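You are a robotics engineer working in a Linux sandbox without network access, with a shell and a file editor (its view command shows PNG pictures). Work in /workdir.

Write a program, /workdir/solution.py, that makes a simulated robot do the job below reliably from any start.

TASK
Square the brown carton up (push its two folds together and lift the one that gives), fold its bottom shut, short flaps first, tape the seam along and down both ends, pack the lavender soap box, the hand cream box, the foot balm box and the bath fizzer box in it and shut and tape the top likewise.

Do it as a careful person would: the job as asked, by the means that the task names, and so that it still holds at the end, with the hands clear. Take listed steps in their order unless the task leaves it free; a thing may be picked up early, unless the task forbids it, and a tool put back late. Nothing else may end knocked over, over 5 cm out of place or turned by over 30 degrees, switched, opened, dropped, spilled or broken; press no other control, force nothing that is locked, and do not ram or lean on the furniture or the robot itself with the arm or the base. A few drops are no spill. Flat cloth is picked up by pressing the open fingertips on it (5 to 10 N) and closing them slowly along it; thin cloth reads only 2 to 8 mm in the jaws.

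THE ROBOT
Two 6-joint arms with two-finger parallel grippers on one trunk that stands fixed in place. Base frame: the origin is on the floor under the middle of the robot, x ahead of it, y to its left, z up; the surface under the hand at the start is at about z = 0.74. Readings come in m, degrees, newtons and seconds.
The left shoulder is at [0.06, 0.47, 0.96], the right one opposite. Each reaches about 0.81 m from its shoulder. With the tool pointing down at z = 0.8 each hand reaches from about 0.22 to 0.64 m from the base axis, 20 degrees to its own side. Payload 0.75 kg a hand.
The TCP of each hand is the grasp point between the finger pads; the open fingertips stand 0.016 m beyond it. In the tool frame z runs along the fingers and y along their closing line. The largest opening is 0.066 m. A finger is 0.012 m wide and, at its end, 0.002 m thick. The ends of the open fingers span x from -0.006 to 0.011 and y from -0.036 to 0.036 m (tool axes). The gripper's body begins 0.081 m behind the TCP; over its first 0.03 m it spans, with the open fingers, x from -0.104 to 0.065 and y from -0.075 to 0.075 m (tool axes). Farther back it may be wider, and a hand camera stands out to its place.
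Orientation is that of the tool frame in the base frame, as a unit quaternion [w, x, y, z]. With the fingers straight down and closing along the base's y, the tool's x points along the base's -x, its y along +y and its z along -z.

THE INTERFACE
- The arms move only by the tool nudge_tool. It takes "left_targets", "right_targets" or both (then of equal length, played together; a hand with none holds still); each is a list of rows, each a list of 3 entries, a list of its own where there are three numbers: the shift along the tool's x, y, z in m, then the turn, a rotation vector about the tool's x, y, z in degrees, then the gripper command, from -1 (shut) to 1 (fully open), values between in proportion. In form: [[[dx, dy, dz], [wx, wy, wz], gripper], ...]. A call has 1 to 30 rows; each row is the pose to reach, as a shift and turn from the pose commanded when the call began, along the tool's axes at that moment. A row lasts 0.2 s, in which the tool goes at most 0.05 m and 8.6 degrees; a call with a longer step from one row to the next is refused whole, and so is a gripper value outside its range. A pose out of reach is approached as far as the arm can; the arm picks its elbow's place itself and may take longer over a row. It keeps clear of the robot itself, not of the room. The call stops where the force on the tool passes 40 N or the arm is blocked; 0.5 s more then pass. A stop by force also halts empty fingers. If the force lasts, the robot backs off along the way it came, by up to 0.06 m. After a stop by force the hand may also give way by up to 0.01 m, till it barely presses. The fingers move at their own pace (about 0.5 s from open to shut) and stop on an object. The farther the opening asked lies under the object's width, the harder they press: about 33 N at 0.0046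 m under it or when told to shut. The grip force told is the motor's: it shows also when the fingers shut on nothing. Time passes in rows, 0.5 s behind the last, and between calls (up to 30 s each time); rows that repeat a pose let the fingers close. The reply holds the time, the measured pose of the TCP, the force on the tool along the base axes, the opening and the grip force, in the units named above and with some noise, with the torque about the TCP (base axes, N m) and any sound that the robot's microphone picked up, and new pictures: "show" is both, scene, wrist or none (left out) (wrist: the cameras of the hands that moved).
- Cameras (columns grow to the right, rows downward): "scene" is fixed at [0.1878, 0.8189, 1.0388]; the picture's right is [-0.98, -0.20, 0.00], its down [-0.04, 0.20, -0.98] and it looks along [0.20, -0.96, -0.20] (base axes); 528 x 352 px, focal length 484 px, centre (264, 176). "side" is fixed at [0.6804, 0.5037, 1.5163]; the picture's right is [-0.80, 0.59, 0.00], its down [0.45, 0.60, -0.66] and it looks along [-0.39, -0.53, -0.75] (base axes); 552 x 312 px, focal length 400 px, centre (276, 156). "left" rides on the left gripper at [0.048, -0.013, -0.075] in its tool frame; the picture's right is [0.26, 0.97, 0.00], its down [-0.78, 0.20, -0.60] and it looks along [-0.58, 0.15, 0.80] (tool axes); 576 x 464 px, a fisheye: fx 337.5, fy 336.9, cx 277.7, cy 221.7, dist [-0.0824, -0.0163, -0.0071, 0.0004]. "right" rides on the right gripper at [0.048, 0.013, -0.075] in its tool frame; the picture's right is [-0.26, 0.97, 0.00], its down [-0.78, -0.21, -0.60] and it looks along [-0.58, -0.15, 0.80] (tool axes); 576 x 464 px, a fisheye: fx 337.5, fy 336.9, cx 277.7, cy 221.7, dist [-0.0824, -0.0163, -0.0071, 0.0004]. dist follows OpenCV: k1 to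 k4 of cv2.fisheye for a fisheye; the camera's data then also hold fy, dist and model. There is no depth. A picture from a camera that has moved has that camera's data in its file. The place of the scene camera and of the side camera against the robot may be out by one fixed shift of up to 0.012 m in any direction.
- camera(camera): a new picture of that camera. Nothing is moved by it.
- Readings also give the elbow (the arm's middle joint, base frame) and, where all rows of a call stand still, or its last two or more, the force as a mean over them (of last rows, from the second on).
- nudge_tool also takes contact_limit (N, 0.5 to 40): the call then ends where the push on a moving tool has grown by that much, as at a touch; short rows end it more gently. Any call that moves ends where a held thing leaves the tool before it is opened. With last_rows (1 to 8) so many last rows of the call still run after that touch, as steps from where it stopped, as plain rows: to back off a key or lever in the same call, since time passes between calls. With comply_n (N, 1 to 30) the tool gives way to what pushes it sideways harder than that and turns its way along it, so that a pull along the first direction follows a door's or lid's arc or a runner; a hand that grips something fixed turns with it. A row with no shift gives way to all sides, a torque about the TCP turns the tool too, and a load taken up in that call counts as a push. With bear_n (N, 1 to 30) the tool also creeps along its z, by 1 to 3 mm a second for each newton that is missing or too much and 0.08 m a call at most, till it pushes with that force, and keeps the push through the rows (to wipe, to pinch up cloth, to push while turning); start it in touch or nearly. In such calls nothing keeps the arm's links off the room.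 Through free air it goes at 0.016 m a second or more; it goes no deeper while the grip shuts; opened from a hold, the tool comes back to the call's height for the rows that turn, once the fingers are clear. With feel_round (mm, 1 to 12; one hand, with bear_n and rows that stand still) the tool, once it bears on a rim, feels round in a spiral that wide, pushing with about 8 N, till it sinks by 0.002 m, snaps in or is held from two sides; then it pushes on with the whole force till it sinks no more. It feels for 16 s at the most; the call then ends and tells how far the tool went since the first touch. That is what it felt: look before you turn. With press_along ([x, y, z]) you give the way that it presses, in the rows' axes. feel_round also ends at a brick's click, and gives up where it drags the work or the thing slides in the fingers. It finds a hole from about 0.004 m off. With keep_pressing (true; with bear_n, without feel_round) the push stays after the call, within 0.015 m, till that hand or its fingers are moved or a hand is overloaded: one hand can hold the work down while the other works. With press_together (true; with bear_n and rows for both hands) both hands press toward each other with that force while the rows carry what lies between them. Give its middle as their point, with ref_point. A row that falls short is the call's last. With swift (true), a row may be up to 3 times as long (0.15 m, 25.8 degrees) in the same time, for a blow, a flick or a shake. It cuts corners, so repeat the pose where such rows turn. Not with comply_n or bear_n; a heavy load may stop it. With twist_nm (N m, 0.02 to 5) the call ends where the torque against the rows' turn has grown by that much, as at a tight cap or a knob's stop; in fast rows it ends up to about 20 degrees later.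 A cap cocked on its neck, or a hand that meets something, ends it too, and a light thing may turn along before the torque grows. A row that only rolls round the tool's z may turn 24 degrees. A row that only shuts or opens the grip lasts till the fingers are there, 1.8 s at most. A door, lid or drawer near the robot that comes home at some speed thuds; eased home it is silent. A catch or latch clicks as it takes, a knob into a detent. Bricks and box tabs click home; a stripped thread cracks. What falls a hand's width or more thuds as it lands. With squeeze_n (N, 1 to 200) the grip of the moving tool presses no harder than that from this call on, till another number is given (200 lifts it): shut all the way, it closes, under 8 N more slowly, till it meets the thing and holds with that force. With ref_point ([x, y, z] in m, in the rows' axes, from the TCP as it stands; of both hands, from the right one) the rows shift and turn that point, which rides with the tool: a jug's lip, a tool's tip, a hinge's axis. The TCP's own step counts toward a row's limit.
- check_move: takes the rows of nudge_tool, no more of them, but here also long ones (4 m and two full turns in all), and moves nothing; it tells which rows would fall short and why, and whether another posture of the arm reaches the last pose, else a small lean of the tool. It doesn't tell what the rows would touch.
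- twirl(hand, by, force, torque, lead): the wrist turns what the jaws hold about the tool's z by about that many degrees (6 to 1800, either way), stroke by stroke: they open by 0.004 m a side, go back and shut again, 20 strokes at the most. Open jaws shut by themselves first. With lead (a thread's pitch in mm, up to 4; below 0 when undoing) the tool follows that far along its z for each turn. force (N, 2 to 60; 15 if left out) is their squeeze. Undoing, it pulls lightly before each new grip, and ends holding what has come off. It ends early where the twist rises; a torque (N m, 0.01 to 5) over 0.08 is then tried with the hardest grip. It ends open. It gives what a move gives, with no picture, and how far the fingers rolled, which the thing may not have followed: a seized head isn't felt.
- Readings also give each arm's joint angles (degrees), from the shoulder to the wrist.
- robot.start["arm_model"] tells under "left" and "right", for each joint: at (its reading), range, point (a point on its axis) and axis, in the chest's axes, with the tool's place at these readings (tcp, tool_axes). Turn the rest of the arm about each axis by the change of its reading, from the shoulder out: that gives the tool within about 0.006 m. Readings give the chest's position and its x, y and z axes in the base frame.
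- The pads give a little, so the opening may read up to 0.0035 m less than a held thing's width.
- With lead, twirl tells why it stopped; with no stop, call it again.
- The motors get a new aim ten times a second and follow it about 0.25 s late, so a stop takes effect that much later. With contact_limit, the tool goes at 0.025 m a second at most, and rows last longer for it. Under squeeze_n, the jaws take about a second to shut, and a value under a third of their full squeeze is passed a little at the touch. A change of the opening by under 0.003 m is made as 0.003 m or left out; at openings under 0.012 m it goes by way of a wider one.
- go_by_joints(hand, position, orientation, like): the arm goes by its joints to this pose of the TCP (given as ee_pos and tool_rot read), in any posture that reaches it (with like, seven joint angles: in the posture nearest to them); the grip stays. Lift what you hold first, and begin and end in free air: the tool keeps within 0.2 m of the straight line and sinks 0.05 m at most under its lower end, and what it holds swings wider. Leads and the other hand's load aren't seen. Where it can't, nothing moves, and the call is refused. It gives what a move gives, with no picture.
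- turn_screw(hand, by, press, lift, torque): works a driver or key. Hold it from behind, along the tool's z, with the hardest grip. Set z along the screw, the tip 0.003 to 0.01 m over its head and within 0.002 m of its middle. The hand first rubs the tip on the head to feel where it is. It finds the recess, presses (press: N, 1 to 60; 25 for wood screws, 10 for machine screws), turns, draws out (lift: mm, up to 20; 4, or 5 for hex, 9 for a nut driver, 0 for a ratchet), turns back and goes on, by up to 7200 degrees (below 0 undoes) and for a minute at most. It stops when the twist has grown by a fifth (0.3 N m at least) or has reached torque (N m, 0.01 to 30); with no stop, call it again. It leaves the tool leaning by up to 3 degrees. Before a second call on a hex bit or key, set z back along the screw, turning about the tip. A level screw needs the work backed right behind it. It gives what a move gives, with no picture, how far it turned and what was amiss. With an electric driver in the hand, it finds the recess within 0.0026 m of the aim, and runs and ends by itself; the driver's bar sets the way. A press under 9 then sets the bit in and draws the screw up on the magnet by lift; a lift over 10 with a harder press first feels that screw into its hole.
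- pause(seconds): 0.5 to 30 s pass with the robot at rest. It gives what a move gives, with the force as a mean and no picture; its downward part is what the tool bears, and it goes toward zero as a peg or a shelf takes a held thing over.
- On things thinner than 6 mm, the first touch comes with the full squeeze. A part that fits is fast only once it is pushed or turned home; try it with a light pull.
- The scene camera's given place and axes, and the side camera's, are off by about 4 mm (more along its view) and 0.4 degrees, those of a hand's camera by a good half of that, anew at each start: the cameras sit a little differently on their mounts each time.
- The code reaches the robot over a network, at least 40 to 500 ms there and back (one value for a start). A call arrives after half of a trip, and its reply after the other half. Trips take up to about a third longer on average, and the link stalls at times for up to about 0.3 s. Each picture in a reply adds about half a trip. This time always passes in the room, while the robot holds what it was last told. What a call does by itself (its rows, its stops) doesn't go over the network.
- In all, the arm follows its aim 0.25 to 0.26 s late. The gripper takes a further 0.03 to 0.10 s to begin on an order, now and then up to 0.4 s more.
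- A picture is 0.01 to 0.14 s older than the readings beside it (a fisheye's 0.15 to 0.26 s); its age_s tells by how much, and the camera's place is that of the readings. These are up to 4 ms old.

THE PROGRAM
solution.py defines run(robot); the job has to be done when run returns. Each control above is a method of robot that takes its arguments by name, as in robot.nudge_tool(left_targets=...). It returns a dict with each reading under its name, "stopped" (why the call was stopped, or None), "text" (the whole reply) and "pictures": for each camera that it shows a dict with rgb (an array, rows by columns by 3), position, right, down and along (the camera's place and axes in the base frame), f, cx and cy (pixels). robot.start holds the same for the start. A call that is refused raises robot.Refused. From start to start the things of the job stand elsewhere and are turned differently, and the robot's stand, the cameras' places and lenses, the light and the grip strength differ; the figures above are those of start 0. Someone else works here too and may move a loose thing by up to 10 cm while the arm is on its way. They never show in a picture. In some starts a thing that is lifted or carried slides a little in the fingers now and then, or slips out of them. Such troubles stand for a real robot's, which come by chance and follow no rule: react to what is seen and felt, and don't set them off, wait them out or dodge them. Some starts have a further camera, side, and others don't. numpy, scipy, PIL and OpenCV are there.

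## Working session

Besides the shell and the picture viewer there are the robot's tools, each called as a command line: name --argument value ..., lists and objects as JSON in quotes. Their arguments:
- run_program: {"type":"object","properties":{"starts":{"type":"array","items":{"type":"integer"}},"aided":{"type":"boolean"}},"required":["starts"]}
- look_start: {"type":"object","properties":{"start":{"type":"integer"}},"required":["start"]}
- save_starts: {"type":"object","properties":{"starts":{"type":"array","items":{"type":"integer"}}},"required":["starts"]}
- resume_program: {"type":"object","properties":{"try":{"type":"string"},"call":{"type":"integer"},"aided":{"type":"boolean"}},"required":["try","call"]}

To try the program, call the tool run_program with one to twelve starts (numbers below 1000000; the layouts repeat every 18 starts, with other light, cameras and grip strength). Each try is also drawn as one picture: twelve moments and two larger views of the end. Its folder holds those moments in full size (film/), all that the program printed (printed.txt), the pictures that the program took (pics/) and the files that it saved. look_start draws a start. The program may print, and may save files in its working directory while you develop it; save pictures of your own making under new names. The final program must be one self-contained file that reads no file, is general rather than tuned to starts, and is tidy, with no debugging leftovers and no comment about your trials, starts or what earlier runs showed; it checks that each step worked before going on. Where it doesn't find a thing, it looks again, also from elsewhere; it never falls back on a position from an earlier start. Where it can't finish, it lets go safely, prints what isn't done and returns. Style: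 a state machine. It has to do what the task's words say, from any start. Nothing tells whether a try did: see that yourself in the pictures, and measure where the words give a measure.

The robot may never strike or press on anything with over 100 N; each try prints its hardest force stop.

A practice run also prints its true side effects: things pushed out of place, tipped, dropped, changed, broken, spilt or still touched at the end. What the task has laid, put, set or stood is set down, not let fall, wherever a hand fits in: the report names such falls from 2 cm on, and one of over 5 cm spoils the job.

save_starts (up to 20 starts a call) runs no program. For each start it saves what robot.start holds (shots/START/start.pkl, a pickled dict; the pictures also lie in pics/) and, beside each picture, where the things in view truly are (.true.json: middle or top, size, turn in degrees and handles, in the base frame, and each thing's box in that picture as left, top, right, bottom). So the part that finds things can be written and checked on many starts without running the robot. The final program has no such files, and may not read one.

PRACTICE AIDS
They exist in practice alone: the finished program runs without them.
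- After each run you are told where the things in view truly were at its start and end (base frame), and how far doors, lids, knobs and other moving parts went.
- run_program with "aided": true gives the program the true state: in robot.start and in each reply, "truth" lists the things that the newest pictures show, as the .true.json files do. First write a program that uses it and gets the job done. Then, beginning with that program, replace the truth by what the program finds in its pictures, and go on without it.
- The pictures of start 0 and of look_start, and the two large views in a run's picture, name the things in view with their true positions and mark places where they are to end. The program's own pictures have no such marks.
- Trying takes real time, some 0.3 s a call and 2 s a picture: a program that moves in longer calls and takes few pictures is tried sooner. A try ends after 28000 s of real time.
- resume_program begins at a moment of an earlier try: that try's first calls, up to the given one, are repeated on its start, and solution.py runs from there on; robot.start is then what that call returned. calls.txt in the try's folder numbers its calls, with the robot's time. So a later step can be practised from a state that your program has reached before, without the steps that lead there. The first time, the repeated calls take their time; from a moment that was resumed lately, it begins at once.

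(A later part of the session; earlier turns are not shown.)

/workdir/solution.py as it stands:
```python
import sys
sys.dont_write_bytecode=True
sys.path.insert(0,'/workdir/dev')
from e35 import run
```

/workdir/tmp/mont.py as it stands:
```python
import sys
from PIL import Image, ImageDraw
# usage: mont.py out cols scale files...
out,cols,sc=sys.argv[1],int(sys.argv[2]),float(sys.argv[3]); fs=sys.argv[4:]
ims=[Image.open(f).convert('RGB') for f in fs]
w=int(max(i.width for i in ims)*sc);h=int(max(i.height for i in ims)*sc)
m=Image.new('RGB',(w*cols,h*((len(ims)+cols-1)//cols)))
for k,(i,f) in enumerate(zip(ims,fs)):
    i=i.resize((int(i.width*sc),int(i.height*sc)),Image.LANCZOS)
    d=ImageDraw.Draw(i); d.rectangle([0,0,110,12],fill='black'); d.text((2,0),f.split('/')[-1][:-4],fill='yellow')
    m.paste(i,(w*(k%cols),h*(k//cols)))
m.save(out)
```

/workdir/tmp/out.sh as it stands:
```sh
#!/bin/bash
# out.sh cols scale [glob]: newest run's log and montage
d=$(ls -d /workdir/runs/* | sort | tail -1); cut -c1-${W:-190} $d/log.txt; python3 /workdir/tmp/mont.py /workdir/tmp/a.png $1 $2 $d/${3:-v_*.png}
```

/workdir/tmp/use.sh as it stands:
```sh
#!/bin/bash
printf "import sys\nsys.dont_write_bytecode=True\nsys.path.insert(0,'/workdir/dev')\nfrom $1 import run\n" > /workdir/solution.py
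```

```bash
cd /workdir && for f in e11 e12 e14 e31 e32 e33 e34 e21; do echo "#### $f"; cat dev/$f.py; done
```

```text
#### e11
from lab import *
END=vec(.004,0,.016)
def run(robot):
    s,label=begin(robot); truth_things(s)
    F=s.flat; y=F.yaw; s.things['carton']=[Block(F,(-.1,-.121,0),(.24,.121,.013))]
    RL=aim(y,41,-90); RR=aim(y+180,36,0); PL=vec(.004,np.sign(RL[2,1])*.002,.016); PR=vec(-.002,0,.016)
    L=lambda x,z,f=(0,0,0):s.left.pushing(placed(PL,RL,F@vec(x,0,z)),F.R@vec(*f))
    Rr=lambda x,z,f=(0,0,0):s.right.pushing(placed(PR,RR,F@vec(x,0,z)),F.R@vec(*f))
    tipR=lambda:F.inv()@(s.right.pose@PR); tipL=lambda:F.inv()@(s.left.pose@PL)
    def S(tag,look=True):
        st(s,tag); log('    tips',tipL()*1e3,tipR()*1e3,'span %.1f'%(1e3*np.linalg.norm(tipR()-tipL())))
        if look: carton(s,('scene',),tag)
    s.grip('left',SHUT,1)
    s.go('left',L(-.107,.03)); s.go('right',Rr(.246,.03)); s.settle('left','right')
    s.move(left=L(-.107,.0025,(0,0,-4)),right=Rr(.246,.007,(0,0,-7)),speed=.025); S('down',False)
    s.move(left=L(-.090,.0025,(10,0,-4)),right=Rr(.246,.007,(-3,0,-7)),speed=.02); S('touch'); pic(s,'right')
    a=tipL()[0]; b=tipR()[0]
    for f,z in ((9,.025),(13,.03),(17,.03),(21,.03),(25,.03)):
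        s.move(left=L(a,.0025,(max(f*.7,10),0,-5)),right=Rr(b-.001,z,(-f,0,-.08*f)),speed=.03,hold=1); S('f%d'%f)
        if s.robot.truth['brown carton left wall']['now']>6: break
        if tipR()[0]-tipL()[0]<.325: return
    else: return
    def arc(th,f):
        c,sn=cos_sin(th); B=vec(.2+.14*c,0,.14*sn); u=unit(B)
        return Rr(a+.2+.14*c,.0035+.14*sn,-f*u)
    for th in (25,45,65,90):
        s.move(left=L(a,.0025,(f*.5,0,-4)),right=arc(th,f),speed=.04); S('th%d'%th)
    pic(s,'right')
    snap(s,'popped')
#### e12
from lab import *
END=vec(.004,0,.016)
def grasp_pose(box,side,roll,raise_,offset,gap):
    """hand at the end wall; side -1 = left wall. roll about box x (0: bracket toward box -y)"""
    R0=np.array([[0,1,0],[0,0,-side],[-side,0,0]],float).T   # tool x, y, z in box frame
    R=rot_x(roll)@R0@rot_y(raise_)
    return box@placed(END,R,vec(side*(.1035+.006*abs(cos_sin(raise_)[1])+gap),*offset))
def run(robot):
    s,label=begin(robot); truth_things(s)
    F=s.flat; y=F.yaw
    RL=aim(y,41,-90); RR=aim(y+180,36,0); PL=vec(.004,np.sign(RL[2,1])*.002,.016); PR=vec(-.002,0,.016)
    tipR=lambda:F.inv()@(s.right.pose@PR); tipL=lambda:F.inv()@(s.left.pose@PL)
    Rr=lambda x,z,f=(0,0,0):s.right.pushing(placed(PR,RR,F@vec(x,0,z)),F.R@vec(*f))
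    def S(tag,look=True):
        st(s,tag); log('    tips',tipL()*1e3,tipR()*1e3)
        if look: carton(s,('scene',),tag)
    a=tipL()[0]
    def arc(th,fx,fz):
        c,sn=cos_sin(th); return Rr(a+.2+.14*c,.0045+.14*sn,(-fx,0,-fz))
    s.move(right=[arc(t,2,1) for t in (75,60,45,33)]+[arc(33,0,0).shifted(F.R@vec(.03,0,.05))],left=placed(PL,RL,F@vec(a,0,-.003)),speed=.06); S('sprung')
    RV=aim(y+180,22,90); PV=vec(.004,np.sign(RV[2,1])*.034,.016); PR=PV; RR=RV
    def cage(th,fx,fz,back=0,up=0):
        c,sn=cos_sin(th); ahead=np.interp(th,(68,90,135),(.071,.058,.034))
        return s.right.pushing(placed(PV,RV,F@vec(a+.2+.14*c-ahead+back,0,.007+.14*sn+up)),F.R@vec(-fx,0,-fz))
    s.move(right=cage(40,0,0,.025,.05)); s.move(right=cage(40,0,0,.02,.005),speed=.06); S('caged')
    s.move(left=s.left.pushing(placed(PL,RL,F@vec(a,0,.0025)),F.R@vec(5,0,-4)),right=[cage(t,7,3) for t in (45,58,70,82)]+[cage(94,8,5),cage(94,7,18)],speed=.06); S('94')
    s.move(left=[placed(PL,RL,F@vec(a-d,0,z)) for d,z in ((.02,.015),(.06,.09),(.17,.25))],speed=.15); S('alone')
    mid=tipR()[0]; side=tipR()[1]
    def round_(th,fx,fz):
        c,sn=cos_sin(th); return s.right.pushing(placed(PV,RV,F@vec(mid+.14*c,side,.007+.14*sn)),F.R@vec(-fx,0,-fz))
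    s.move(right=[round_(100,5,18),round_(112,3,16)],speed=.05); S('112')
    for k in range(3):
        th=180-np.degrees(np.arcsin(min(1,(tipR()[2]-.007)/.14))); log('felt',th)
        if th>132: break
        if th>104: mid=tipR()[0]-.14*cos_sin(th)[0]
        s.move(right=[round_(t,1,12) for t in np.linspace(max(th,112),136,4)[1:]],speed=.05); S('135')
    s.wait(4); mid=tipR()[0]-.14*cos_sin(th)[0]
    s.move(right=[round_(t,0,2) for t in (125,112,100,88)]+[round_(86,0,0).shifted(0,0,.06)],speed=.05)
    s.box=truth_box(s); snap(s,'turn')
    if abs(s.robot.truth['brown carton left wall']['now']-90)>12: return
    box=s.box; s.things['carton']=[Block(box,(-.104,-.074,-.121),(.104,.074,.121))]
    off=(-.012,0)
    def hands(b,gap,f=0): return [s.arms[h].pushing(grasp_pose(b,sd,40,35,off,gap),-sd*f*b.R[:,0]) for h,sd in zip(HANDS,(-1,1))]
    def turned(a,lift):
        R=rot_z(wrap(-88-box.yaw)*a/90)@box.R@rot_x(-a); c=np.array([(0,y,z) for y in (-.0735,.0735) for z in (-.121,.121)])@R.T
        return Pose((*(box.p[:2]+(vec(.39,-.08)-box.p[:2])*a/90),TABLE-c[:,2].min()+lift),R)
    log('ends up',(box.R@rot_x(-90))[2])
    way=[turned(a,.025) for a in range(0,91,10)]+[turned(90,-.002)]
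    for i,h in enumerate(HANDS): s.go(h,[hands(box,.03)[i]]+[hands(b,0)[i] for b in way])
    s.settle('left','right'); s.move(*hands(box,0,6),speed=.03,hold=1); st(s,'squeezed'); pic(s,'scene')
    s.move(*[[hands(b,0,6)[i] for b in way[:6]] for i in (0,1)],speed=.06,turn=20); st(s,'half'); truth_box(s,cams=('scene',))
    s.move(*[[hands(b,0,6)[i] for b in way[6:]] for i in (0,1)],speed=.06,turn=20); st(s,'down'); truth_box(s,cams=('scene',))
    s.move(*hands(way[-1],.04),speed=.04); s.box=truth_box(s); snap(s,'flaps')
#### e14
from lab import *
def pinch_pose(box,a,depth=0.0,x=0.):
    c,sn=cos_sin(a); z=vec(-sn,0,c); xx=vec(c,0,sn)
    return box@Pose((x,-.0717,-.111+depth),np.array([xx,np.cross(z,xx),z]).T)
def run(robot):
    s,label=begin(robot); truth_things(s)
    box=s.box; s.things['carton']=[Block(box,(-.104,-.074,-.121),(.104,.074,.121))]
    s.grip('left',OPEN,1)
    T=lambda d,z,f=0:s.right.pushing(placed(FINGERTIP,aim(box.yaw+180,20,90),box@vec(0.03,-.0735-z,d)),vec(0,0,-f))
    s.go('right',T(0,.03)); s.settle('right'); s.move(right=T(0,0,7),speed=.03); st(s,'on top')
    s.move(right=T(-.03,0,7),speed=.03); st(s,'dragged'); s.move(right=T(-.03,.05)); box=truth_box(s)
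    s.things['carton']=[Block(box,(-.104,-.074,-.121),(.104,.074,.121))]
    hold=box.inv()@pinch_pose(box,32)
    def turned(a,lift):
        R=rot_z(wrap(-90-box.yaw)*a/90)@box.R@rot_x(-a); c=np.array([(0,y,z) for y in (-.0735,.0735) for z in (-.121,.121)])@R.T
        return Pose((*(box.p[:2]+(vec(.38,-.10)-box.p[:2])*a/90),TABLE-c[:,2].min()+lift),R)
    way=[turned(a,.015) for a in range(10,91,10)]+[turned(90,-.002)]
    s.grip('right',.04,1)
    s.go('right',[box@hold@Pose((0,0,-.05)),box@hold]+[b@hold for b in way]); s.settle('right'); log(s.right.q)
    s.move(right=box@hold,speed=.05); s.settle('right'); pic(s,'right'); s.grip('right',SHUT,4); st(s,'pinched')
    for part in (way[:3],way[3:6],way[6:9],way[9:]):
        s.move(right=[b@hold for b in part],speed=.08,turn=25); st(s); t=truth_box(s,cams=('scene',)); b=part[-1]
        log('    off',(b.inv()@t).p*1e3,to_rotvec((b.inv()@t).R),s.right.q)
    s.grip('right',.04,3); s.move(right=s.right.target@Pose((0,0,-.06)),speed=.06); s.box=truth_box(s); snap(s,'flaps')
#### e31
from lab import *
TIP=vec(-.002,0,.016)
def run(robot):
    s,label=begin(robot); truth_things(s); s.robot.verbose=False
    box=s.box; s.things['carton']=[Block(box,(-.104,-.074,-.054),(.104,.074,.121))]
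    corners=np.array([(x,0,z) for x in (-.1035,.1035) for z in (-.054,.121)])
    Z0=-.008; sense=1 if (box.R@rot_y(90))[0,2]<0 else -1
    axis=box@vec(0,0,Z0); side=np.sign(box.R[1,1])
    def turned(a,lift):
        R=box.R@rot_y(sense*a); p=axis-R@vec(0,0,Z0); return Pose((*p[:2],TABLE-(corners@R.T)[:,2].min()+lift),R)
    n=side*box.R[:,1]; head=np.degrees(np.arctan2(-n[1],-n[0]))
    def hand(h,a,lift,gap=0,f=0):
        b=turned(a,lift)
        if h=='left': return s.left.pushing(placed(TIP,aim(head,42,0),b@vec(0,side*(.0735+gap),Z0)),-f*n,TIP)
        R=np.array([(0,0,-1),(0,0,0),(0,side,0)],float).T; R[:,1]=np.cross(R[:,2],R[:,0])
        return s.right.pushing(b@placed(TIP,R@rot_y(np.interp(a,(0,60,180),(5,5,35))),vec(0,-side*(.0735+gap),Z0)),f*n,TIP)
    angles=range(0,181,10)
    log([hand('right',a,0).R[:,2] for a in (0,90,180)])
    s.grip('left',SHUT,1); s.grip('right',OPEN,1)
    for h in HANDS: s.go(h,[hand(h,0,0,.03)]+[hand(h,a,.015) for a in angles]); log(s.arms[h].q)
    s.settle(*HANDS); F=8
    def both(way,**k): s.move(*[[hand(h,*w) for w in way] for h in HANDS],**k)
    both([(0,0,0,0),(0,0,0,F)],speed=.03,hold=1); st(s,'squeezed')
    for part in (angles[:1],angles[1:5],angles[5:10],angles[10:14],angles[14:]):
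        both([(a,.02,0,F) for a in part],speed=.08,turn=25); st(s); b=turned(part[-1],.02); t=truth_box(s,cams=('scene',),expect=b)
        log('    off',(b.inv()@t).p*1e3,to_rotvec((b.inv()@t).R),s.right.q)
    both([(180,-.002,0,F)],speed=.04,hold=1); st(s,'down'); both([(180,0,.04,0)],speed=.05); s.box=truth_box(s,expect=turned(180,0)); snap(s,'pack')
#### e32
from lab import *
TIP=vec(-.002,0,.016)
def rim_of(box,yaw_near=180):
    yaw=box.yaw if abs(wrap(box.yaw-yaw_near))<90 else box.yaw+180
    return Pose((*box.p[:2],.8445),rot_z(yaw))
def solid(U): return [Block(U,(-.104,-.074,-.2),(.104,.074,.071))]
def run(robot):
    s,label=begin(robot); truth_things(s)
    U=rim_of(s.box); s.things['carton']=solid(U)
    s.move(left=[s.left.target.shifted(0,.02,.1),s.left.target.shifted(0,.1,.2)],right=s.right.target.shifted(0,-.02,.1),opening=.04)
    hold=Pose((0,.0717,.06),aim(180,15,0)); G=Pose((.335,-.03,.8445),rot_z(180))
    way=[U.toward(G,t).shifted(0,0,.008*(0<t<1)) for t in np.linspace(0,1,5)]
    s.go('right',[U@hold@Pose((0,0,-.05))]+[b@hold for b in way]); s.settle('right')
    s.move(right=U@hold,speed=.05); s.grip('right',SHUT,4); s.move(right=[b@hold for b in way],speed=.08,hold=1)
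    s.grip('right',.04,3); s.move(right=s.right.target@Pose((0,0,-.06)),speed=.06); U=rim_of(truth_box(s,expect=G)); s.things['carton']=solid(U)
    def spread(h,th,r=.05,off=0.,f=0):
        sd=-1 if h=='left' else 1; c,sn=cos_sin(th)
        n=vec(0,sd*c,-sn)
        return s.arms[h].pushing(placed(TIP+(.012*np.clip((th-90)/30,0,1),0,0),aim(U.yaw-sd*90,15,180),U@(vec(0,sd*(.07+r*sn),r*c)-(.001+off)*n)),f*U.R@n)
    def both(way,**k): s.move(*[[spread(h,*w) for w in way] for h in HANDS],**k)
    s.move(right=s.right.target.shifted(0,-.1,.03),opening=OPEN); s.grip('left',OPEN,1)
    for h in HANDS: s.go(h,[spread(h,0,.105,.012),spread(h,0),spread(h,90),spread(h,150)]); log(h,s.arms[h].q)
    s.settle(*HANDS)
    def T(tag): st(s,tag); truth_box(s,cams=('side',),expect=U)
    both([(0,.05,.012)],speed=.04); T('in')
    both([(t,.05,0,t/30) for t in (10,30,50,70,90)],speed=.05); T('90')
    both([(t,.05,0,4) for t in (105,120)],speed=.05); T('120')
    both([(t,.05,0,0) for t in (100,80,60,40)],speed=.06); T('back')
    both([(t,.05,0,4) for t in (60,80,100,120,135,150)],speed=.05); T('150')
    both([(t,.05,0,0) for t in (130,110,90,70,50)],speed=.06); s.move(*[s.arms[h].target.shifted(0,0,.08) for h in HANDS]); 
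    s.box=truth_box(s,expect=U); snap(s,'boxes')
#### e33
from lab import *
from e32 import rim_of
FLOOR=-.0955
# name: size, place x, y, yaw, lean about length, lean about closing axis, grip depth
ITEMS={'hand cream box':((.115,.036,.034),0,-.044,0,17,10,.012),'lavender soap box':((.082,.054,.03),-.056,.02,90,-21,7,.015),
       'foot balm box':((.072,.044,.028),.056,.021,90,21,7,.015),'bath fizzer box':((.052,.052,.05),.0025,.021,90,0,7,.016)}
def grasp(n): 
    size,*_,mu,d=ITEMS[n]; return placed(FINGERTIP,aim(0)@rot_y(-mu),(0,0,size[2]/2-d))
def seat(n,gap=.003):
    size,x,y,yaw,lam,*_=ITEMS[n]; c,sn=cos_sin(lam); R=rot_z(yaw)@rot_x(-lam)
    edge=np.sign(lam)*size[1]/2
    return placed((0,edge,-size[2]/2),R,vec(x,y,FLOOR+gap)+rot_z(yaw)@vec(0,edge,0))
def open_carton(U,a=-78):
    B=[Block(U,(sx*.1-.002,-.074,-.11),(sx*.1+.002,.074,.067)) for sx in (-1,1)]
    for k in (0,180):
        W=U@Pose(R=rot_z(k)); B+=[Block(W,(-.1,.068,-.11),(.1,.0735,.0035)),Block(W@Pose((0,.07,0),rot_x(a)),(-.1,-.002,0),(.1,.0035,.07))]
    return B
if __name__=='__main__':
    body=np.vstack([block_points(*c,.002) for c in (((-0.017, -0.075, -0.1), (0.026, 0.075, -0.07)), ((0.03, -0.022, -0.085), (0.065, 0.022, -0.065)),((-0.104, -0.03, -0.125), (-0.05, 0.03, -0.083)), ((-0.035, -0.035, -0.2), (0.035, 0.035, -0.1)))])
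    B=open_carton(Pose()); done=[]
    for n,(size,x,y,yaw,*_) in ITEMS.items():
        T=seat(n)@grasp(n); pts=np.vstack([body,hand_points(size[1]+.01)]); h=np.array(size)/2
        print(n,T.p,'hand',[round(1e3*min(b.distance(T.shifted(0,0,z)@pts) for z in (0,.02,.04,.06,.08))) for b in B+done],'box',[round(1e3*min(b.distance(seat(n).shifted(0,0,z)@block_points(-h,h,.002)) for z in (0,.02,.05,.09))) for b in B+done])
        done.append(Block(Pose((x,y,FLOOR+h[2]),rot_z(yaw)),-h,h))
def run(robot):
    s,label=begin(robot); truth_things(s); l=s.left
    U=rim_of(s.box,0); s.things['carton']=open_carton(U)
    hold=Pose((-.1017,0,.057),aim(-90,20,0)); G=Pose((.31,-.01,.8445),rot_z(20)); s.go('right',Pose((.33,-.3,1.02),aim(0))); s.grip('left',.04,1)
    way=[U.toward(G,t).shifted(0,0,.008*(0<t<1)) for t in np.linspace(0,1,4)]
    s.go('left',[U@hold@Pose((0,0,-.05))]+[b@hold for b in way]); s.settle('left')
    s.move(left=U@hold,speed=.05); s.grip('left',SHUT,4); s.move(left=[b@hold for b in way],speed=.08,hold=1)
    s.grip('left',.04,3); s.move(left=s.left.target@Pose((0,0,-.06)),speed=.06); U=rim_of(truth_box(s,expect=G,cams=('side',)),180)
    s.things['carton']=open_carton(U)+[Block(U,(-.104,-.074,-.2),(.104,.074,0))]
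    for n in ITEMS:
        t=s.robot.truth[n]; size=ITEMS[n][0]; opts=[]
        for k in range(0,360,90 if 'fizz' in n else 180):
            T=Pose(np.array(t['centre'])+(.005,-.0116,0),rot_z(t['yaw']+k))@grasp(n); q=best_posture(l,[T.shifted(0,0,.06),T])
            if q is not None: opts.append((abs(q[5]-l.solve(U@seat(n)@grasp(n))[5])+999*(s.space('left',n).room(l.solve(T,q))<.008),T))
        T=min(opts,key=lambda o:o[0])[1]; s.grip('left',OPEN,1)
        s.go('left',[T.shifted(0,0,.05),T]); s.settle('left'); keep(s.look('left'),'hover_'+n.split()[1]); s.move(left=T,speed=.05); s.settle('left'); s.grip('left',SHUT,7,squeeze_n=12); st(s,'gripped')
        del s.things[n]; h=np.array(size)/2; l.load=grasp(n).inv()@block_points(-h,h)
        s.move(left=T.shifted(0,0,.08),speed=.08,hold=2); keep(s.look('left'),'held_'+n.split()[1]); P=U@seat(n)@grasp(n); q=best_posture(l,[P.shifted(0,0,.135),P])
        s.go('left',[P.shifted(0,0,.135),P]); s.move(left=P.shifted(0,0,.02),speed=.06); st(s,'above'); s.settle('left',within=.003)
        s.move(left=P,speed=.03,hold=1); st(s,'down'); s.settle('left',within=.003); st(s,'settled'); s.grip('left',size[1]+.008,3); l.load=np.zeros((0,3))
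        s.move(left=P.shifted(0,0,.13),speed=.08); s.wait(); keep(s.look('left'),'in_'+n.split()[1]); t=s.robot.truth[n]; log(n,1e3*(U.inv()@(np.array(t['centre'])+(-.003,-.008,0))),t['yaw'],t['tilt'])
        U=rim_of(truth_box(s,cams=('side',),expect=U),180)
    s.box=truth_box(s,expect=U); snap(s,'packed'); import e34; e34.close(s)
#### e34
from lab import *
from e32 import rim_of
from e33 import open_carton
TIP=vec(-.002,0,.016)
def run(robot):
    s,label=begin(robot); truth_things(s); close(s)
def close(s):
    U=rim_of(s.box,180); s.things['carton']=open_carton(U); s.left.trim=np.zeros(6)
    hold=Pose((.1017,0,.057),aim(90,20,0)); G=Pose((.345,-.06,.8445),rot_z(158)); s.grip('left',.04,1,squeeze_n=200)
    way=[U.toward(G,t).shifted(0,0,.002) for t in np.linspace(0,1,5)]
    s.go('left',[U@hold@Pose((0,0,-.05))]+[b@hold for b in way]); s.settle('left')
    s.move(left=U@hold,speed=.05); s.grip('left',SHUT,4); s.move(left=[b@hold for b in way],speed=.06,turn=20,hold=1); st(s,'dragged')
    s.grip('left',.04,3); s.move(left=s.left.target@Pose((0,0,-.06)),speed=.06); U=rim_of(truth_box(s,expect=G,cams=('side',)),180); s.things['carton']=open_carton(U)
    def T(tag): st(s,tag); truth_box(s,cams=('side',),expect=U)
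    def short(h,th,r,w,off=0.,f=0):
        sd=1 if h=='left' else -1; c,sn=cos_sin(th); n=vec(sd*c,0,sn)
        R=max((aim(U.yaw+(180 if sd>0 else 0),np.interp(th,(0,90),(14,5)),k) for k in (90,-90)),key=lambda R:R[:,0]@(SHOULDER[h]-U.p))@rot_y(-15); inner=vec(0,np.sign((R.T@U.R[:,0])[1])*-sd*w/2,.016)
        return s.arms[h].pushing(placed(inner,R,U@(vec(sd*(.1-r*sn),0,-.0035+r*c)+(.0045+off)*n)),-f*U.R@n,inner)
    def both(way,**k): s.move(*[[short(h,*w) for w in way] for h in HANDS],**k)
    for h in HANDS: s.grip(h,.054,1); s.go(h,[short(h,0,.055,.054,.015),short(h,90,.04,.054),short(h,150,.035,.02)]); log(h,s.arms[h].q)
    s.settle(*HANDS)
    both([(t,r,.054,0,f) for t,r,f in ((0,.055,0),(20,.052,2),(45,.048,3),(70,.044,5),(90,.04,6),(110,.038,6))],speed=.05); T('110')
    for th,w in ((130,.036),(150,.024),(160,.016)):
        both([(th,.036,w,0,7)],opening=w,speed=.02,hold=2,squeeze_n=15); T('th%d'%th)
    s.wait(5)
    both([(130,.036,.054),(90,.04,.054),(50,.05,.054,.02)],opening=.054,speed=.06); s.move(*[s.arms[h].target.shifted(0,0,.04) for h in HANDS]); T('back')
    snap(s,'long')
    def long_(h,th,r,out=0.,f=0):
        sd=-1 if h=='left' else 1; c,sn=cos_sin(th)
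        return s.arms[h].pushing(placed(TIP,aim(sd*90+(10 if sd>0 else -10),np.interp(th,(-80,-20),(60,42)),0),U@vec(0,sd*(.07-r*sn+(.0045+out)*c),r*c+(.0045+out)*sn)),-f*U.R@vec(0,sd*c,sn))
    def both(way,**k): s.move(*[[long_(h,*w) for w in way] for h in HANDS],**k)
    for h in HANDS: s.grip(h,SHUT,1,squeeze_n=200); s.go(h,[long_(h,-85,.1,.015),long_(h,-85,.055,.015),long_(h,0,.055),long_(h,90,.045)]); log(h,s.arms[h].q)
    s.settle(*HANDS)
    both([(-85,.055,.015),(-70,.055,.005),(-45,.055,0,1),(-20,.055,0,2)],speed=.05); T('-20')
    both([(0,.055,0,2),(15,.055,0,3),(35,.055,0,3)],speed=.04); T('35')
    both([(60,.05,0,5),(90,.045,0,8)],speed=.05); T('90'); s.wait(5)
    both([(60,.05),(30,.055),(10,.06,.02)],speed=.06); s.move(*[s.arms[h].target.shifted(0,.05*sd,.06) for h,sd in zip(HANDS,(1,-1))]); T('back')
    s.box=truth_box(s,expect=U); snap(s,'tape')
#### e21
from lab import *
from e7 import gun_at, ROLLER
def look_at(s,hand,eye,at,*without):
    """camera at eye looking at a point, any roll that is reachable"""
    m=s.mounts[hand]; z=unit(vec(*at)-eye); arm=s.arms[hand]; sp=s.space(hand,*without); best=[]
    for roll in range(0,360,15):
        x=unit(np.cross(z,(0,0,1))); R=np.array([x,np.cross(z,x),z]).T@rot_z(roll); p=Pose(eye,R)@m.inv(); q=best_posture(arm,[p])
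        if q is not None and sp.room(q)>.012: best.append((np.abs(q-arm.q).sum(),p))
    s.go(hand,min(best,key=lambda b:b[0])[1],*without); s.wait()
def run(robot):
    s,label=begin(robot); hold=s.hold; r=s.right
    U=Pose((.365,-.047-.003,.9115),rot_z(-178.9)); tip=hold.inv()@ROLLER
    def P(x,z,psi,fx=0,fz=0):
        p=gun_at(U@vec(x,0,z),U.yaw,psi)@hold
        return r.pushing(r.pushing(p,vec(0,0,3.5),hold.inv()@vec(.02,0,.029)),U.R@vec(fx,0,fz),tip)
    def S(tag,cams=('scene',)):
        st(s,tag); log('     roller',1e3*(U.inv()@(r.pose@tip)),r.q); carton(s,cams,tag)
    s.move(left=s.left.target.shifted(0,.01,.09),speed=.05); s.move(left=s.left.target.shifted(0,.14,.03)); S('free')
    s.things['carton']=[Block(U,(-.104,-.074,-.17),(.104,.074,.004))]
    look_at(s,'left',vec(.56,.13,.95),(.47,-.05,.89)); pic(s,'left')
    L=lambda z,f=0:s.left.pushing(placed(FINGERTIP,aim(-90,45,0),U@vec(0,-.058,.007+z)),vec(0,0,-f))
    s.grip('left',SHUT,1); s.go('left',[L(.04),L(0)]); s.move(left=L(0,12),speed=.04,hold=1)
    s.move(right=P(.04,.0155,-8,0,-4),speed=.03); S('mid')
    s.move(right=P(.10,.0155,-8,0,-4),speed=.03); S('end',('scene','side'))
    snap(s,'end')
```

```bash
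cd /workdir && python3 dev/fake.py e35 980.0; cut -c1-200 /tmp/fake/log.txt | head -50; cat tmp/scan1.py | head -40
```

```text
JOINT JUMP left [-66.  22. 108.  -6.  11.  11.] [-62.  22. 107. -29.  12.  41.]
dry run ok, 133 s
resumed long 521
left [-26.607  30.783 113.947 -76.448  62.241 139.595]
right [  19.716   20.268  140.106   83.333   60.339 -157.342]
#529 t=999.2 90 l e[-0.1 -0.1 -0.6] 0.1° F[ 0.4 -2.  -2.9] w66.0 r e[0.2 1.2 1.5] 0.3° F[ 1.3  0.5 -3.8] w0.0
finger1 [ 0.027 -0.028 -0.012]
#530 t=1003.1 twisted l e[-0.5  0.1 -0.9] 0.1° F[ 0.4 -2.  -2.9] w66.0 r e[0.2 1.2 1.5] 0.3° F[ 1.3  0.5 -3.8] w0.0
[ 0.041 -0.041 -0.029] [ 0.092  0.005 -0.029]
#531 t=1005.4 alone l e[-0.5  0.1 -0.9] 0.1° F[ 0.4 -2.  -2.9] w66.0 r e[-1.  -0.5  5.6] 0.5° F[ 1.3  0.5 -3.8] w0.0
#538 t=1017.4 gripped l e[-0.5  0.1 -0.9] 0.1° F[ 0.4 -2.  -2.9] w66.0 r e[-0.3 -0.  -0.1] 0.0° F[ 1.3  0.5 -3.8] w0.0
sag check [-0.     0.    -0.001]
#542 t=1029.5 touch l e[-0.5  0.1 -0.9] 0.1° F[ 0.4 -2.  -2.9] w66.0 r e[-1.6 -1.6  6.9] 0.7° F[ 1.3  0.5 -3.8] w0.0
     roller [-92.693 -11.403 -25.337] psi 2 axis [-0.017  1.    -0.007] [29. 21. 93. 72. 37. 89.]
   carton#543 touch  [0.367, 0.02, 0.792] -20.0 90 bbf=90 btf=-80 bw=91 fbf=90 ftf=-78 lbf=89 ltf=92 lw=88 rbf=89 rtf=89 rw=88
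#544 t=1034.2 edge l e[-0.5  0.1 -0.9] 0.1° F[ 0.4 -2.  -2.9] w66.0 r e[-1.9 -2.3  5. ] 0.8° F[ 1.3  0.5 -3.8] w0.0
     roller [-109.39     5.188   14.751] psi -12 axis [-0.003  1.    -0.007] [ 35.   9. 100.  69.  28.  87.]
   carton#545 edge  [0.367, 0.02, 0.792] -20.0 90 bbf=90 btf=-80 bw=91 fbf=90 ftf=-78 lbf=89 ltf=92 lw=88 rbf=89 rtf=89 rw=88
#546 t=1037.5 top l e[-0.5  0.1 -0.9] 0.1° F[ 0.4 -2.  -2.9] w66.0 r e[-1.5 -2.5  4.1] 0.6° F[ 1.3  0.5 -3.8] w0.0
     roller [-40.516   4.991  14.142] psi -12 axis [-0.002  1.    -0.005] [ 45.   3. 108.  67.  19.  92.]
   carton#547 top  [0.367, 0.02, 0.792] -20.0 90 bbf=90 btf=-80 bw=91 fbf=90 ftf=-78 lbf=89 ltf=92 lw=88 rbf=89 rtf=89 rw=88
#548 t=1042.0 reheld l e[ 0.3  0.6 -0.9] 0.1° F[ 0.4 -2.  -2.9] w66.0 r e[-1.5 -2.5  4.1] 0.6° F[ 1.3  0.5 -3.8] w0.0
     roller [-40.516   4.991  14.142] psi -12 axis [-0.002  1.    -0.005] [ 45.   3. 108.  67.  19.  92.]
   carton#549 reheld  [0.367, 0.02, 0.792] -20.0 90 bbf=90 btf=-80 bw=91 fbf=90 ftf=-78 lbf=89 ltf=92 lw=88 rbf=89 rtf=89 rw=88
#551 t=1048.4 end l e[ 0.3  0.6 -0.9] 0.1° F[ 0.4 -2.  -2.9] w66.0 r e[-0.5 -2.8  3.1] 0.5° F[ 1.3  0.5 -3.8] w0.0
     roller [97.735  4.636 13.174] psi -11 axis [-0.025  0.998 -0.057] [ 66.  -5. 119.  65.  -0. 103.]
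   carton#552 end  [0.367, 0.02, 0.792] -20.0 90 bbf=90 btf=-80 bw=91 fbf=90 ftf=-78 lbf=89 ltf=92 lw=88 rbf=89 rtf=89 rw=88
#554 t=1056.6 leaned l e[ 0.3  0.6 -0.9] 0.1° F[ 0.4 -2.  -2.9] w66.0 r e[-0.5  0.3  2.6] 0.6° F[ 1.3  0.5 -3.8] w0.0
     roller [122.024  -4.932  20.829] psi -80 axis [ 0.007  1.    -0.011] [109.  36. 102.  77. -71.  59.]
   carton#555 leaned  [0.367, 0.02, 0.792] -20.0 90 bbf=90 btf=-80 bw=91 fbf=90 ftf=-78 lbf=89 ltf=92 lw=88 rbf=89 rtf=89 rw=88
#557 t=1059.5 pressed l e[ 0.3  0.6 -0.9] 0.1° F[ 0.4 -2.  -2.9] w66.0 r e[ 0.3 -0.8  8.7] 0.9° F[ 1.3  0.5 -3.8] w0.0
     roller [85.331  1.96  35.788] psi -80 axis [ 0.038  0.999 -0.021] [108.  34. 106.  74. -70.  61.]
   carton#558 pressed  [0.367, 0.02, 0.792] -20.0 90 bbf=90 btf=-80 bw=91 fbf=90 ftf=-78 lbf=89 ltf=92 lw=88 rbf=89 rtf=89 rw=88
#559 t=1063.0 down l e[ 0.3  0.6 -0.9] 0.1° F[ 0.4 -2.  -2.9] w66.0 r e[0.1 0.6 2.6] 0.6° F[ 1.3  0.5 -3.8] w0.0
     roller [85.741  2.807 -9.565] psi -80 axis [ 0.045  0.999 -0.01 ] [108.  39. 105.  73. -72.  65.]
   carton#560 down  [0.367, 0.02, 0.792] -20.0 90 bbf=90 btf=-80 bw=91 fbf=90 ftf=-78 lbf=89 ltf=92 lw=88 rbf=89 rtf=89 rw=88
-60
-50
-40
-30
#565 t=1071.7 off l e[ 0.3  0.6 -0.9] 0.1° F[ 0.4 -2.  -2.9] w66.0 r e[ 0.4 -0.8 -0. ] 0.3° F[ 1.3  0.5 -3.8] w0.0
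     roller [124.968  -4.806 -26.534] psi -35 axis [-0.013  0.999 -0.035] [ 91.   8. 119.  76. -35.  87.]
   carton#566 off  [0.367, 0.02, 0.792] -20.0 90 bbf=90 btf=-80 bw=91 fbf=90 ftf=-78 lbf=89 ltf=92 lw=88 rbf=89 rtf=89 rw=88
import sys; sys.path.insert(0,'/workdir/dev')
from lab import *
from e7 import gun_at
from e18 import gun_hold
from e19 import GUN_POINTS
hold=gun_hold()[1]; pts=np.vstack([hand_points(.022),hold.inv()@GUN_POINTS])
ST=Block(Pose(),(-.4,-.62,0),(.18,.62,.83))
def stroke(U,p0,p1,p2):
    way=[(-.135,-.04,p0),(-.115,-.04,p0),(-.115,0,p0),(-.09,.015,(p0+p1)/2),(-.05,.015,p1),(0,.015,p1),(.05,.015,p1),(.08,.015,(2*p1+p2)/3),(.1,.015,(p1+2*p2)/3),(.12,.005,p2),(.115,-.015,p2),(.115,-.03,-45),(.14,-.03,-45)]
    way=[np.array(a)+(np.array(b)-a)*t for a,b in zip(way,way[1:]) for t in (0,.5)]
    return [gun_at(U@vec(x,0,z),U.yaw,p)@hold for x,z,p in way]
def score(U):
    best=(-99,'')
    for p0,p1 in ((0,-20),(20,-20),(-5,-45)):
        P=stroke(U,p0,p1,-68); q=inverse('right',P[0]); 
        if q is None: continue
        for near in (q,np.r_[q[:3],wrap(q[3]+180),-q[4],wrap(q[5]+180)]):
            Q=[]
            for p in P:
                near=inverse('right',p,near)
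                if near is None: break
                Q.append(near)
            else:
                Q=np.array(Q); m=dict(s=np.abs(Q[:,4]).min(),j=min(map(joint_margin,Q))+5,r=Q[:,2].min()-15,p=15+1e3*min(ST.distance(p@pts) for p in P[-8:]),b=15+1e3*(min(np.hypot(*(p@pts[:-len(GUN_POINTS)]-SHOULDER['right'])[:,:2].T).min() for p in P[-8:])-.11))
                k=min(m,key=m.get); best=max(best,(m[k],k))
    return best
for h in (.9115,.8445):
  for T in (120,135,150,165,180,195):
    print('h',h,'T',T,' y=',np.arange(.05,-.31,-.05))
    for x in (.48,.44,.40,.36,.32):
        print('   x %.2f '%x,' '.join('%4s'%('%d%s'%s if s[0]>0 else '.') for s in (score(Pose((x,y,h),rot_z(T))) for y in np.arange(.05,-.31,-.05))))
```

```bash
cd /workdir && tmp/use.sh e35
```

```text
(no output)
```

resume_program --try "050_start1" --call 521 --aided true

```text
start 1: the program crashed; ended at 1105 s after 60 calls; force stops 0; side effects: care gun is still touched; picture: runs/051_start1/film.png
truly, at the start (base frame, m): brown carton middle [0.446, -0.038, 0.742], turned -105.0 degrees; lavender soap box middle [0.355, 0.338, 0.759], turned -62.0 degrees; brown carton inside top [0.403, -0.027, 0.813], turned -105.0 degrees; hand cream box middle [0.432, 0.373, 0.761], turned -62.0 degrees; foot balm box middle [0.416, 0.214, 0.758], turned -62.0 degrees; bath fizzer box middle [0.494, 0.247, 0.769], turned -62.0 degrees; brown carton left bottom flap middle [0.374, 0.012, 0.748], turned to 0.0 degrees (shut 90.0, open 0.0); brown carton front bottom flap middle [0.362, -0.016, 0.742], turned to 0.0 degrees (shut 90.0, open 0.0); brown carton left wall middle [0.454, -0.009, 0.748], turned to 2.0 degrees (shut 90.0, open 0.0); brown carton back bottom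 flap middle [0.327, -0.152, 0.751], turned to 0.0 degrees (shut 90.0, open 0.0); brown carton back wall middle [0.41, -0.174, 0.751], turned to 178.0 degrees (shut 90.0, open 0.0); brown carton right bottom flap middle [0.323, -0.182, 0.744], turned to -0.0 degrees (shut 90.0, open 0.0); brown carton left top flap middle [0.533, -0.03, 0.748], turned to 0.0 degrees (shut 90.0, open 0.0); brown carton front top flap middle [0.529, -0.06, 0.742], turned to 0.0 degrees (shut 90.0, open 0.0); brown carton right wall middle [0.402, -0.203, 0.744], turned to 2.0 degrees (shut 90.0, open 0.0); brown carton back top flap middle [0.494, -0.196, 0.751], turned to 0.0 degrees (shut 90.0, open 0.0)
truly, at the end (base frame, m): brown carton middle [0.39, 0.062, 0.792], turned -53.0 degrees; lavender soap box middle [0.351, -0.035, 0.762], turned -139.0 degrees; brown carton inside top [0.333, 0.018, 0.748], turned -53.0 degrees; hand cream box middle [0.365, 0.043, 0.764], turned 131.0 degrees; foot balm box middle [0.279, 0.047, 0.761], turned -142.0 degrees; brown carton front top flap middle [0.375, 0.05, 0.873], turned to 33.3 degrees (shut 90.0, open 0.0); tape gun middle [0.357, 0.082, 1.311], turned 16.0 degrees; brown carton back top flap middle [0.283, -0.023, 0.878], turned to 10.6 degrees (shut 90.0, open 0.0); brown carton left top flap middle [0.294, 0.07, 0.838], turned to 92.6 degrees (shut 90.0, open 0.0); brown carton right top flap middle [0.373, -0.036, 0.839], turned to 90.0 degrees (shut 90.0, open 0.0); brown carton left wall middle [0.272, 0.098, 0.792], turned to 88.9 degrees (shut 90.0, open 0.0); brown carton back wall middle [0.277, -0.027, 0.792], turned to 91.1 degrees (shut 90.0, open 0.0); brown carton right wall middle [0.395, -0.064, 0.792], turned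 to 88.9 degrees (shut 90.0, open 0.0); brown carton front bottom flap middle [0.362, 0.04, 0.742], turned to 90.0 degrees (shut 90.0, open 0.0); brown carton left bottom flap middle [0.294, 0.07, 0.745], turned to 89.7 degrees (shut 90.0, open 0.0); brown carton right bottom flap middle [0.373, -0.036, 0.745], turned to 89.7 degrees (shut 90.0, open 0.0)
truly, parts that move: brown carton left bottom flap turns from 90 (shut) to 0 (open) degrees: 0 at the start, 0 to 97.9 on the way, 89.7 at the end; brown carton front bottom flap turns from 90 (shut) to 0 (open) degrees: 0 at the start, 0 to 90.8 on the way, 90 at the end; brown carton left wall turns from 90 (shut) to 0 (open) degrees: 2 at the start, 2 to 88.9 on the way, 88.9 at the end; brown carton back bottom flap turns from 90 (shut) to 0 (open) degrees: 0 at the start, 0 to 90.6 on the way, 90 at the end; brown carton back wall turns from 90 (shut) to 0 (open) degrees: 178 at the start, 91.1 to 178 on the way, 91.1 at the end; brown carton right bottom flap turns from 90 (shut) to 0 (open) degrees: -0 at the start, -0 to 95.6 on the way, 89.7 at the end; brown carton left top flap turns from 90 (shut) to 0 (open) degrees: 0 at the start, -0.5 to 153.8 on the way, 92.6 at the end; brown carton front top flap turns from 90 (shut) to 0 (open) degrees: 0 at the start, -78.4 to 91.7 on the way, 33.3 at the end
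Traceback (most recent call last):
  File "/workdir/dev/e35.py", line 35, in run
    s.U=U; s.G=G; snap(s,'stroke'); stroke(s)
                                    ~~~~~~^^^
  File "/workdir/dev/e35.py", line 54, in stroke
    Tg=s.G@gun_hold()[0]; s.go('right',[Tg.shifted(0,0,.14),Tg]); s.move(right=Tg,speed=.05,hold=1); s.grip('right',OPEN,3); r.load=np.zeros((0,3)); s.move(right=Tg.shifted(0,0,.1)); snap(s,'done')
                          ~~~~^^^^^^^^^^^^^^^^^^^^^^^^^^^^^^^^^^
  File "/workdir/dev/sol.py", line 818, in go
    if self.swing(hand, route + [goal]):
       ~~~~~~~~~~^^^^^^^^^^^^^^^^^^^^^^
  File "/workdir/dev/sol.py", line 346, in swing
    stopped = (self.jump(hand, part[-1]) if straight or abs(arm.q[4] - arm.errors[4]) < 4
               ~~~~~~~~~^^^^^^^^^^^^^^^^
  File "/workdir/dev/sol.py", line 373, in jump
    reply = self.call("go_by_joints", hand=hand, position=arm.sent.p.tolist(),
  File "/workdir/dev/sol.py", line 263, in call
    reply = getattr(self.robot, name)(**arguments)
  File "/workdir/dev/lab.py", line 22, in g
    try: r=f(**kw)
           ~^^^^^^
Refused: it found no way there; nothing moved
```

```bash
cd /workdir && W=170 tmp/out.sh 4 0.7 'v_5*.png'; ls runs/051_start1/*.png | xargs -n1 basename | tr '\n' ' '
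```

```text
resumed long 521
   box#522 [ 0.34  -0.056  0.792] yaw -19.6 up [ 0.    -0.003  1.   ] rms 0.9 bbf=90 btf=-80 bw=91 ftf=-78 lbf=89 ltf=92 lw=88 rbf=89 rtf=90 rw=88
left [-26.727  30.479 114.612 -77.002  61.883 139.919]
right [  19.543   20.384  139.804   82.729   60.544 -157.157]
#530 t=1001.9 90 l e[ 1.  -3.2 16.1] 1.5° F[-6.5 11.8 21. ] w65.8 r e[ 3.3  1.7 16.2] 1.3° F[ -6.8 -11.3  24.1] w0.0
   box#531 [ 0.336 -0.057  0.792] yaw -18.1 up [-0.003  0.001  1.   ] rms 1.0 bbf=90 btf=90 bw=91 fbf=90 ftf=90 lbf=89 ltf=92 lw=88 rtf=92 rw=88
finger1 [ 0.024 -0.025  0.005]
#532 t=1006.5 twisted l e[ 14.7 -12.8  32.7] 4.7° F[ 2.8 -1.4 22.9] w66.0 r e[ 3.4  2.1 15.9] 1.4° F[-5.3 -8.8 21.1] w0.0
   box#533 [ 0.336 -0.056  0.792] yaw -18.1 up [-0.002  0.     1.   ] rms 0.9 bbf=90 btf=91 bw=91 fbf=90 ftf=90 lbf=89 ltf=99 lw=88 rtf=105 rw=88
[ 0.019 -0.031  0.005] [0.069 0.015 0.005]
#534 t=1009.4 alone l e[ 14.5 -12.9  32.7] 4.8° F[ 2.2 -1.1 24.3] w66.0 r e[-0.2 -2.9 -3.3] 0.7° F[ 4.2  2.7 -3.1] w0.0
   box#535 [ 0.337 -0.056  0.792] yaw -18.0 up [0.001 0.    1.   ] rms 1.0 bbf=90 btf=91 bw=91 fbf=90 ftf=90 lbf=89 ltf=100 lw=88 rbf=89 rtf=106
#545 t=1028.0 gripped l e[ 14.4 -12.7  32.7] 5.0° F[ 4.  -2.6 22. ] w66.0 r e[0.6 0.6 0.8] 0.3° F[-2.2 -0.8  5.3] w21.8
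SNAP stroke call 547 t 1032.9
sag check [-0.     0.    -0.001]
#550 t=1042.4 touch l e[ 14.2 -12.6  32.8] 5.0° F[ 2.8 -0.3 22.7] w66.0 r e[  8.9 -12.3 -21.5] 2.7° F[ 9.4  1.9 -5.9] w21.8
     roller [-108.582    4.414  -53.593] psi 1 axis [-0.014  0.999  0.04 ] [29. 21. 92. 72. 38. 89.]
   carton#551 touch  [0.361, 0.02, 0.792] -18.0 90 bbf=90 btf=91 bw=91 fbf=90 ftf=90 lbf=89 ltf=100 lw=88 rtf=106
#552 t=1047.9 edge l e[ 14.2 -12.6  32.8] 5.0° F[ 2.6 -1.8 21.7] w66.0 r e[  1.8  -4.4 -21.8] 2.5° F[ 6.7  3.4 -5.4] w21.8
     roller [-107.341   14.638  -11.704] psi -10 axis [-0.002  0.999  0.036] [ 35.   9. 100.  69.  28.  87.]
   carton#553 edge  [0.361, 0.02, 0.792] -18.0 90 bbf=90 btf=91 bw=91 fbf=90 ftf=90 lbf=89 ltf=100 lw=88 rtf=106
   ! 554 heard: rip
#554 t=1051.9 top l e[ 14.1 -12.5  32.8] 5.0° F[ 2.1 -1.  22.3] w66.0 r e[ 10.6 -10.2  -8.9] 4.2° F[ 8.3  1.5 -0.8] w24.0
     roller [-66.496  15.009   2.507] psi -15 axis [-0.012  0.999  0.031] [ 45.   3. 108.  67.  19.  92.]
   carton#555 top  [0.361, 0.02, 0.792] -18.0 90 bbf=90 btf=91 bw=91 fbf=90 ftf=90 lbf=89 ltf=100 lw=88 rtf=106
   ! 556 heard: rip
#556 t=1057.8 reheld l e[  4.4 -15.7  33.6] 4.9° F[ 1.4 -3.5 24.3] w66.0 r e[  5.4  -8.1 -10.9] 1.9° F[ 2.9  0.3 -2.5] w23.1
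     roller [-49.961  14.669  -0.407] psi -12 axis [0.004 1.    0.029] [ 45.   3. 108.  67.  19.  92.]
   carton#557 reheld  [0.39, 0.061, 0.792] -48.0 90 bbf=90 btf=31 bw=91 fbf=90 ftf=90 ltf=96 rbf=89 rtf=94 rw=88
#559 t=1065.1 end l e[  2.9 -15.3  32.6] 5.6° F[-0.2 -2.  25. ] w66.0 r e[  0.4  -2.7 -11.2] 1.5° F[ 3.   5.1 -2.8] w21.8
     roller [99.341 10.662 -1.121] psi -10 axis [-0.023  0.999 -0.024] [ 66.  -5. 119.  65.   0. 103.]
   carton#560 end  [0.39, 0.061, 0.792] -52.0 90 bbf=90 btf=-11 bw=91 fbf=90 ftf=91 ltf=108 rbf=89 rtf=100 rw=88
SNAP end call 561 t 1066.9
#563 t=1075.5 leaned l e[  2.9 -15.3  32.5] 5.6° F[-1.2 -1.5 24.6] w66.0 r e[-0.3 -3.4 -6.3] 1.6° F[ 0.8 -2.7  1.1] w21.8
     roller [119.751  -1.252  14.249] psi -80 axis [-0.002  1.     0.018] [109.  36. 103.  76. -71.  59.]
   carton#564 leaned  [0.39, 0.061, 0.792] -52.0 90 bbf=90 btf=-6 bw=91 fbf=90 ftf=91 ltf=108 rbf=89 rtf=101 rw=88
#566 t=1079.7 pressed l e[  3.  -15.4  32.5] 5.6° F[-1.9 -2.5 24.8] w66.0 r e[-13.7   0.5 -10.9] 2.2° F[-3.9  7.8 -7.3] w21.8
     roller [97.932  1.566 18.64 ] psi -81 axis [0.006 1.    0.009] [108.  33. 107.  74. -70.  61.]
   carton#567 pressed  [0.39, 0.061, 0.792] -52.0 90 bbf=90 btf=10 bw=91 fbf=90 ftf=91 ltf=108 lw=88 rbf=89 rtf=101 rw=88
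   ! 568 right hand out of reach, approached as far as the arm can: row 9 (row 9: the arm would meet the robot's body; short by 0.005 m and 0.0 degrees)
#568 t=1082.9 down l e[  3.  -15.4  32.5] 5.6° F[-1.5 -1.6 24.3] w66.0 r e[-10.4   0.9  17.6] 3.6° F[ 0.3 -1.5  3.1] w21.8
     roller [92.346  0.983 15.018] psi -83 axis [0.011 1.    0.012] [108.  39. 106.  72. -72.  66.]
   carton#569 down  [0.39, 0.061, 0.792] -52.0 90 bbf=90 btf=15 bw=91 fbf=90 ftf=91 ltf=108 lw=88 rbf=89 rtf=101 rw=88
-60
-50
-40
-30
#574 t=1093.0 off l e[  2.9 -15.3  32.2] 5.7° F[-0.7 -1.8 24.9] w66.0 r e[ 8.  -5.7 15.2] 3.0° F[ 0.3 -6.2  5.9] w22.0
     roller [107.795   0.383  -6.983] psi -37 axis [-0.012  1.    -0.017] [ 91.   8. 119.  75. -35.  87.]
   carton#575 off  [0.39, 0.061, 0.792] -52.0 90 bbf=90 btf=27 bw=91 fbf=90 ftf=91 ltf=116 lw=88 rbf=89 rtf=105 rw=88
   box#579 [0.331 0.009 0.792] yaw -52.4 up [-0.     0.003  1.   ] rms 1.0 btf=10 bw=91 fbf=90 ftf=33 lbf=89 ltf=92 lw=88 rbf=89 rtf=90 rw=88
   REFUSED 581 go_by_joints it found no way there; nothing moved
film.png v_522_side.png v_531_side.png v_533_side.png v_535_side.png v_551_scene_touch.png v_553_scene_edge.png v_555_scene_top.png v_557_scene_reheld.png v_560_scene_end.png v_564_scene_leaned.png v_567_scene_pressed.png v_569_scene_down.png v_575_scene_off.png v_578_scene.png v_579_side.png v_gun0.png v_gun72.png v_gunhover.png 
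```

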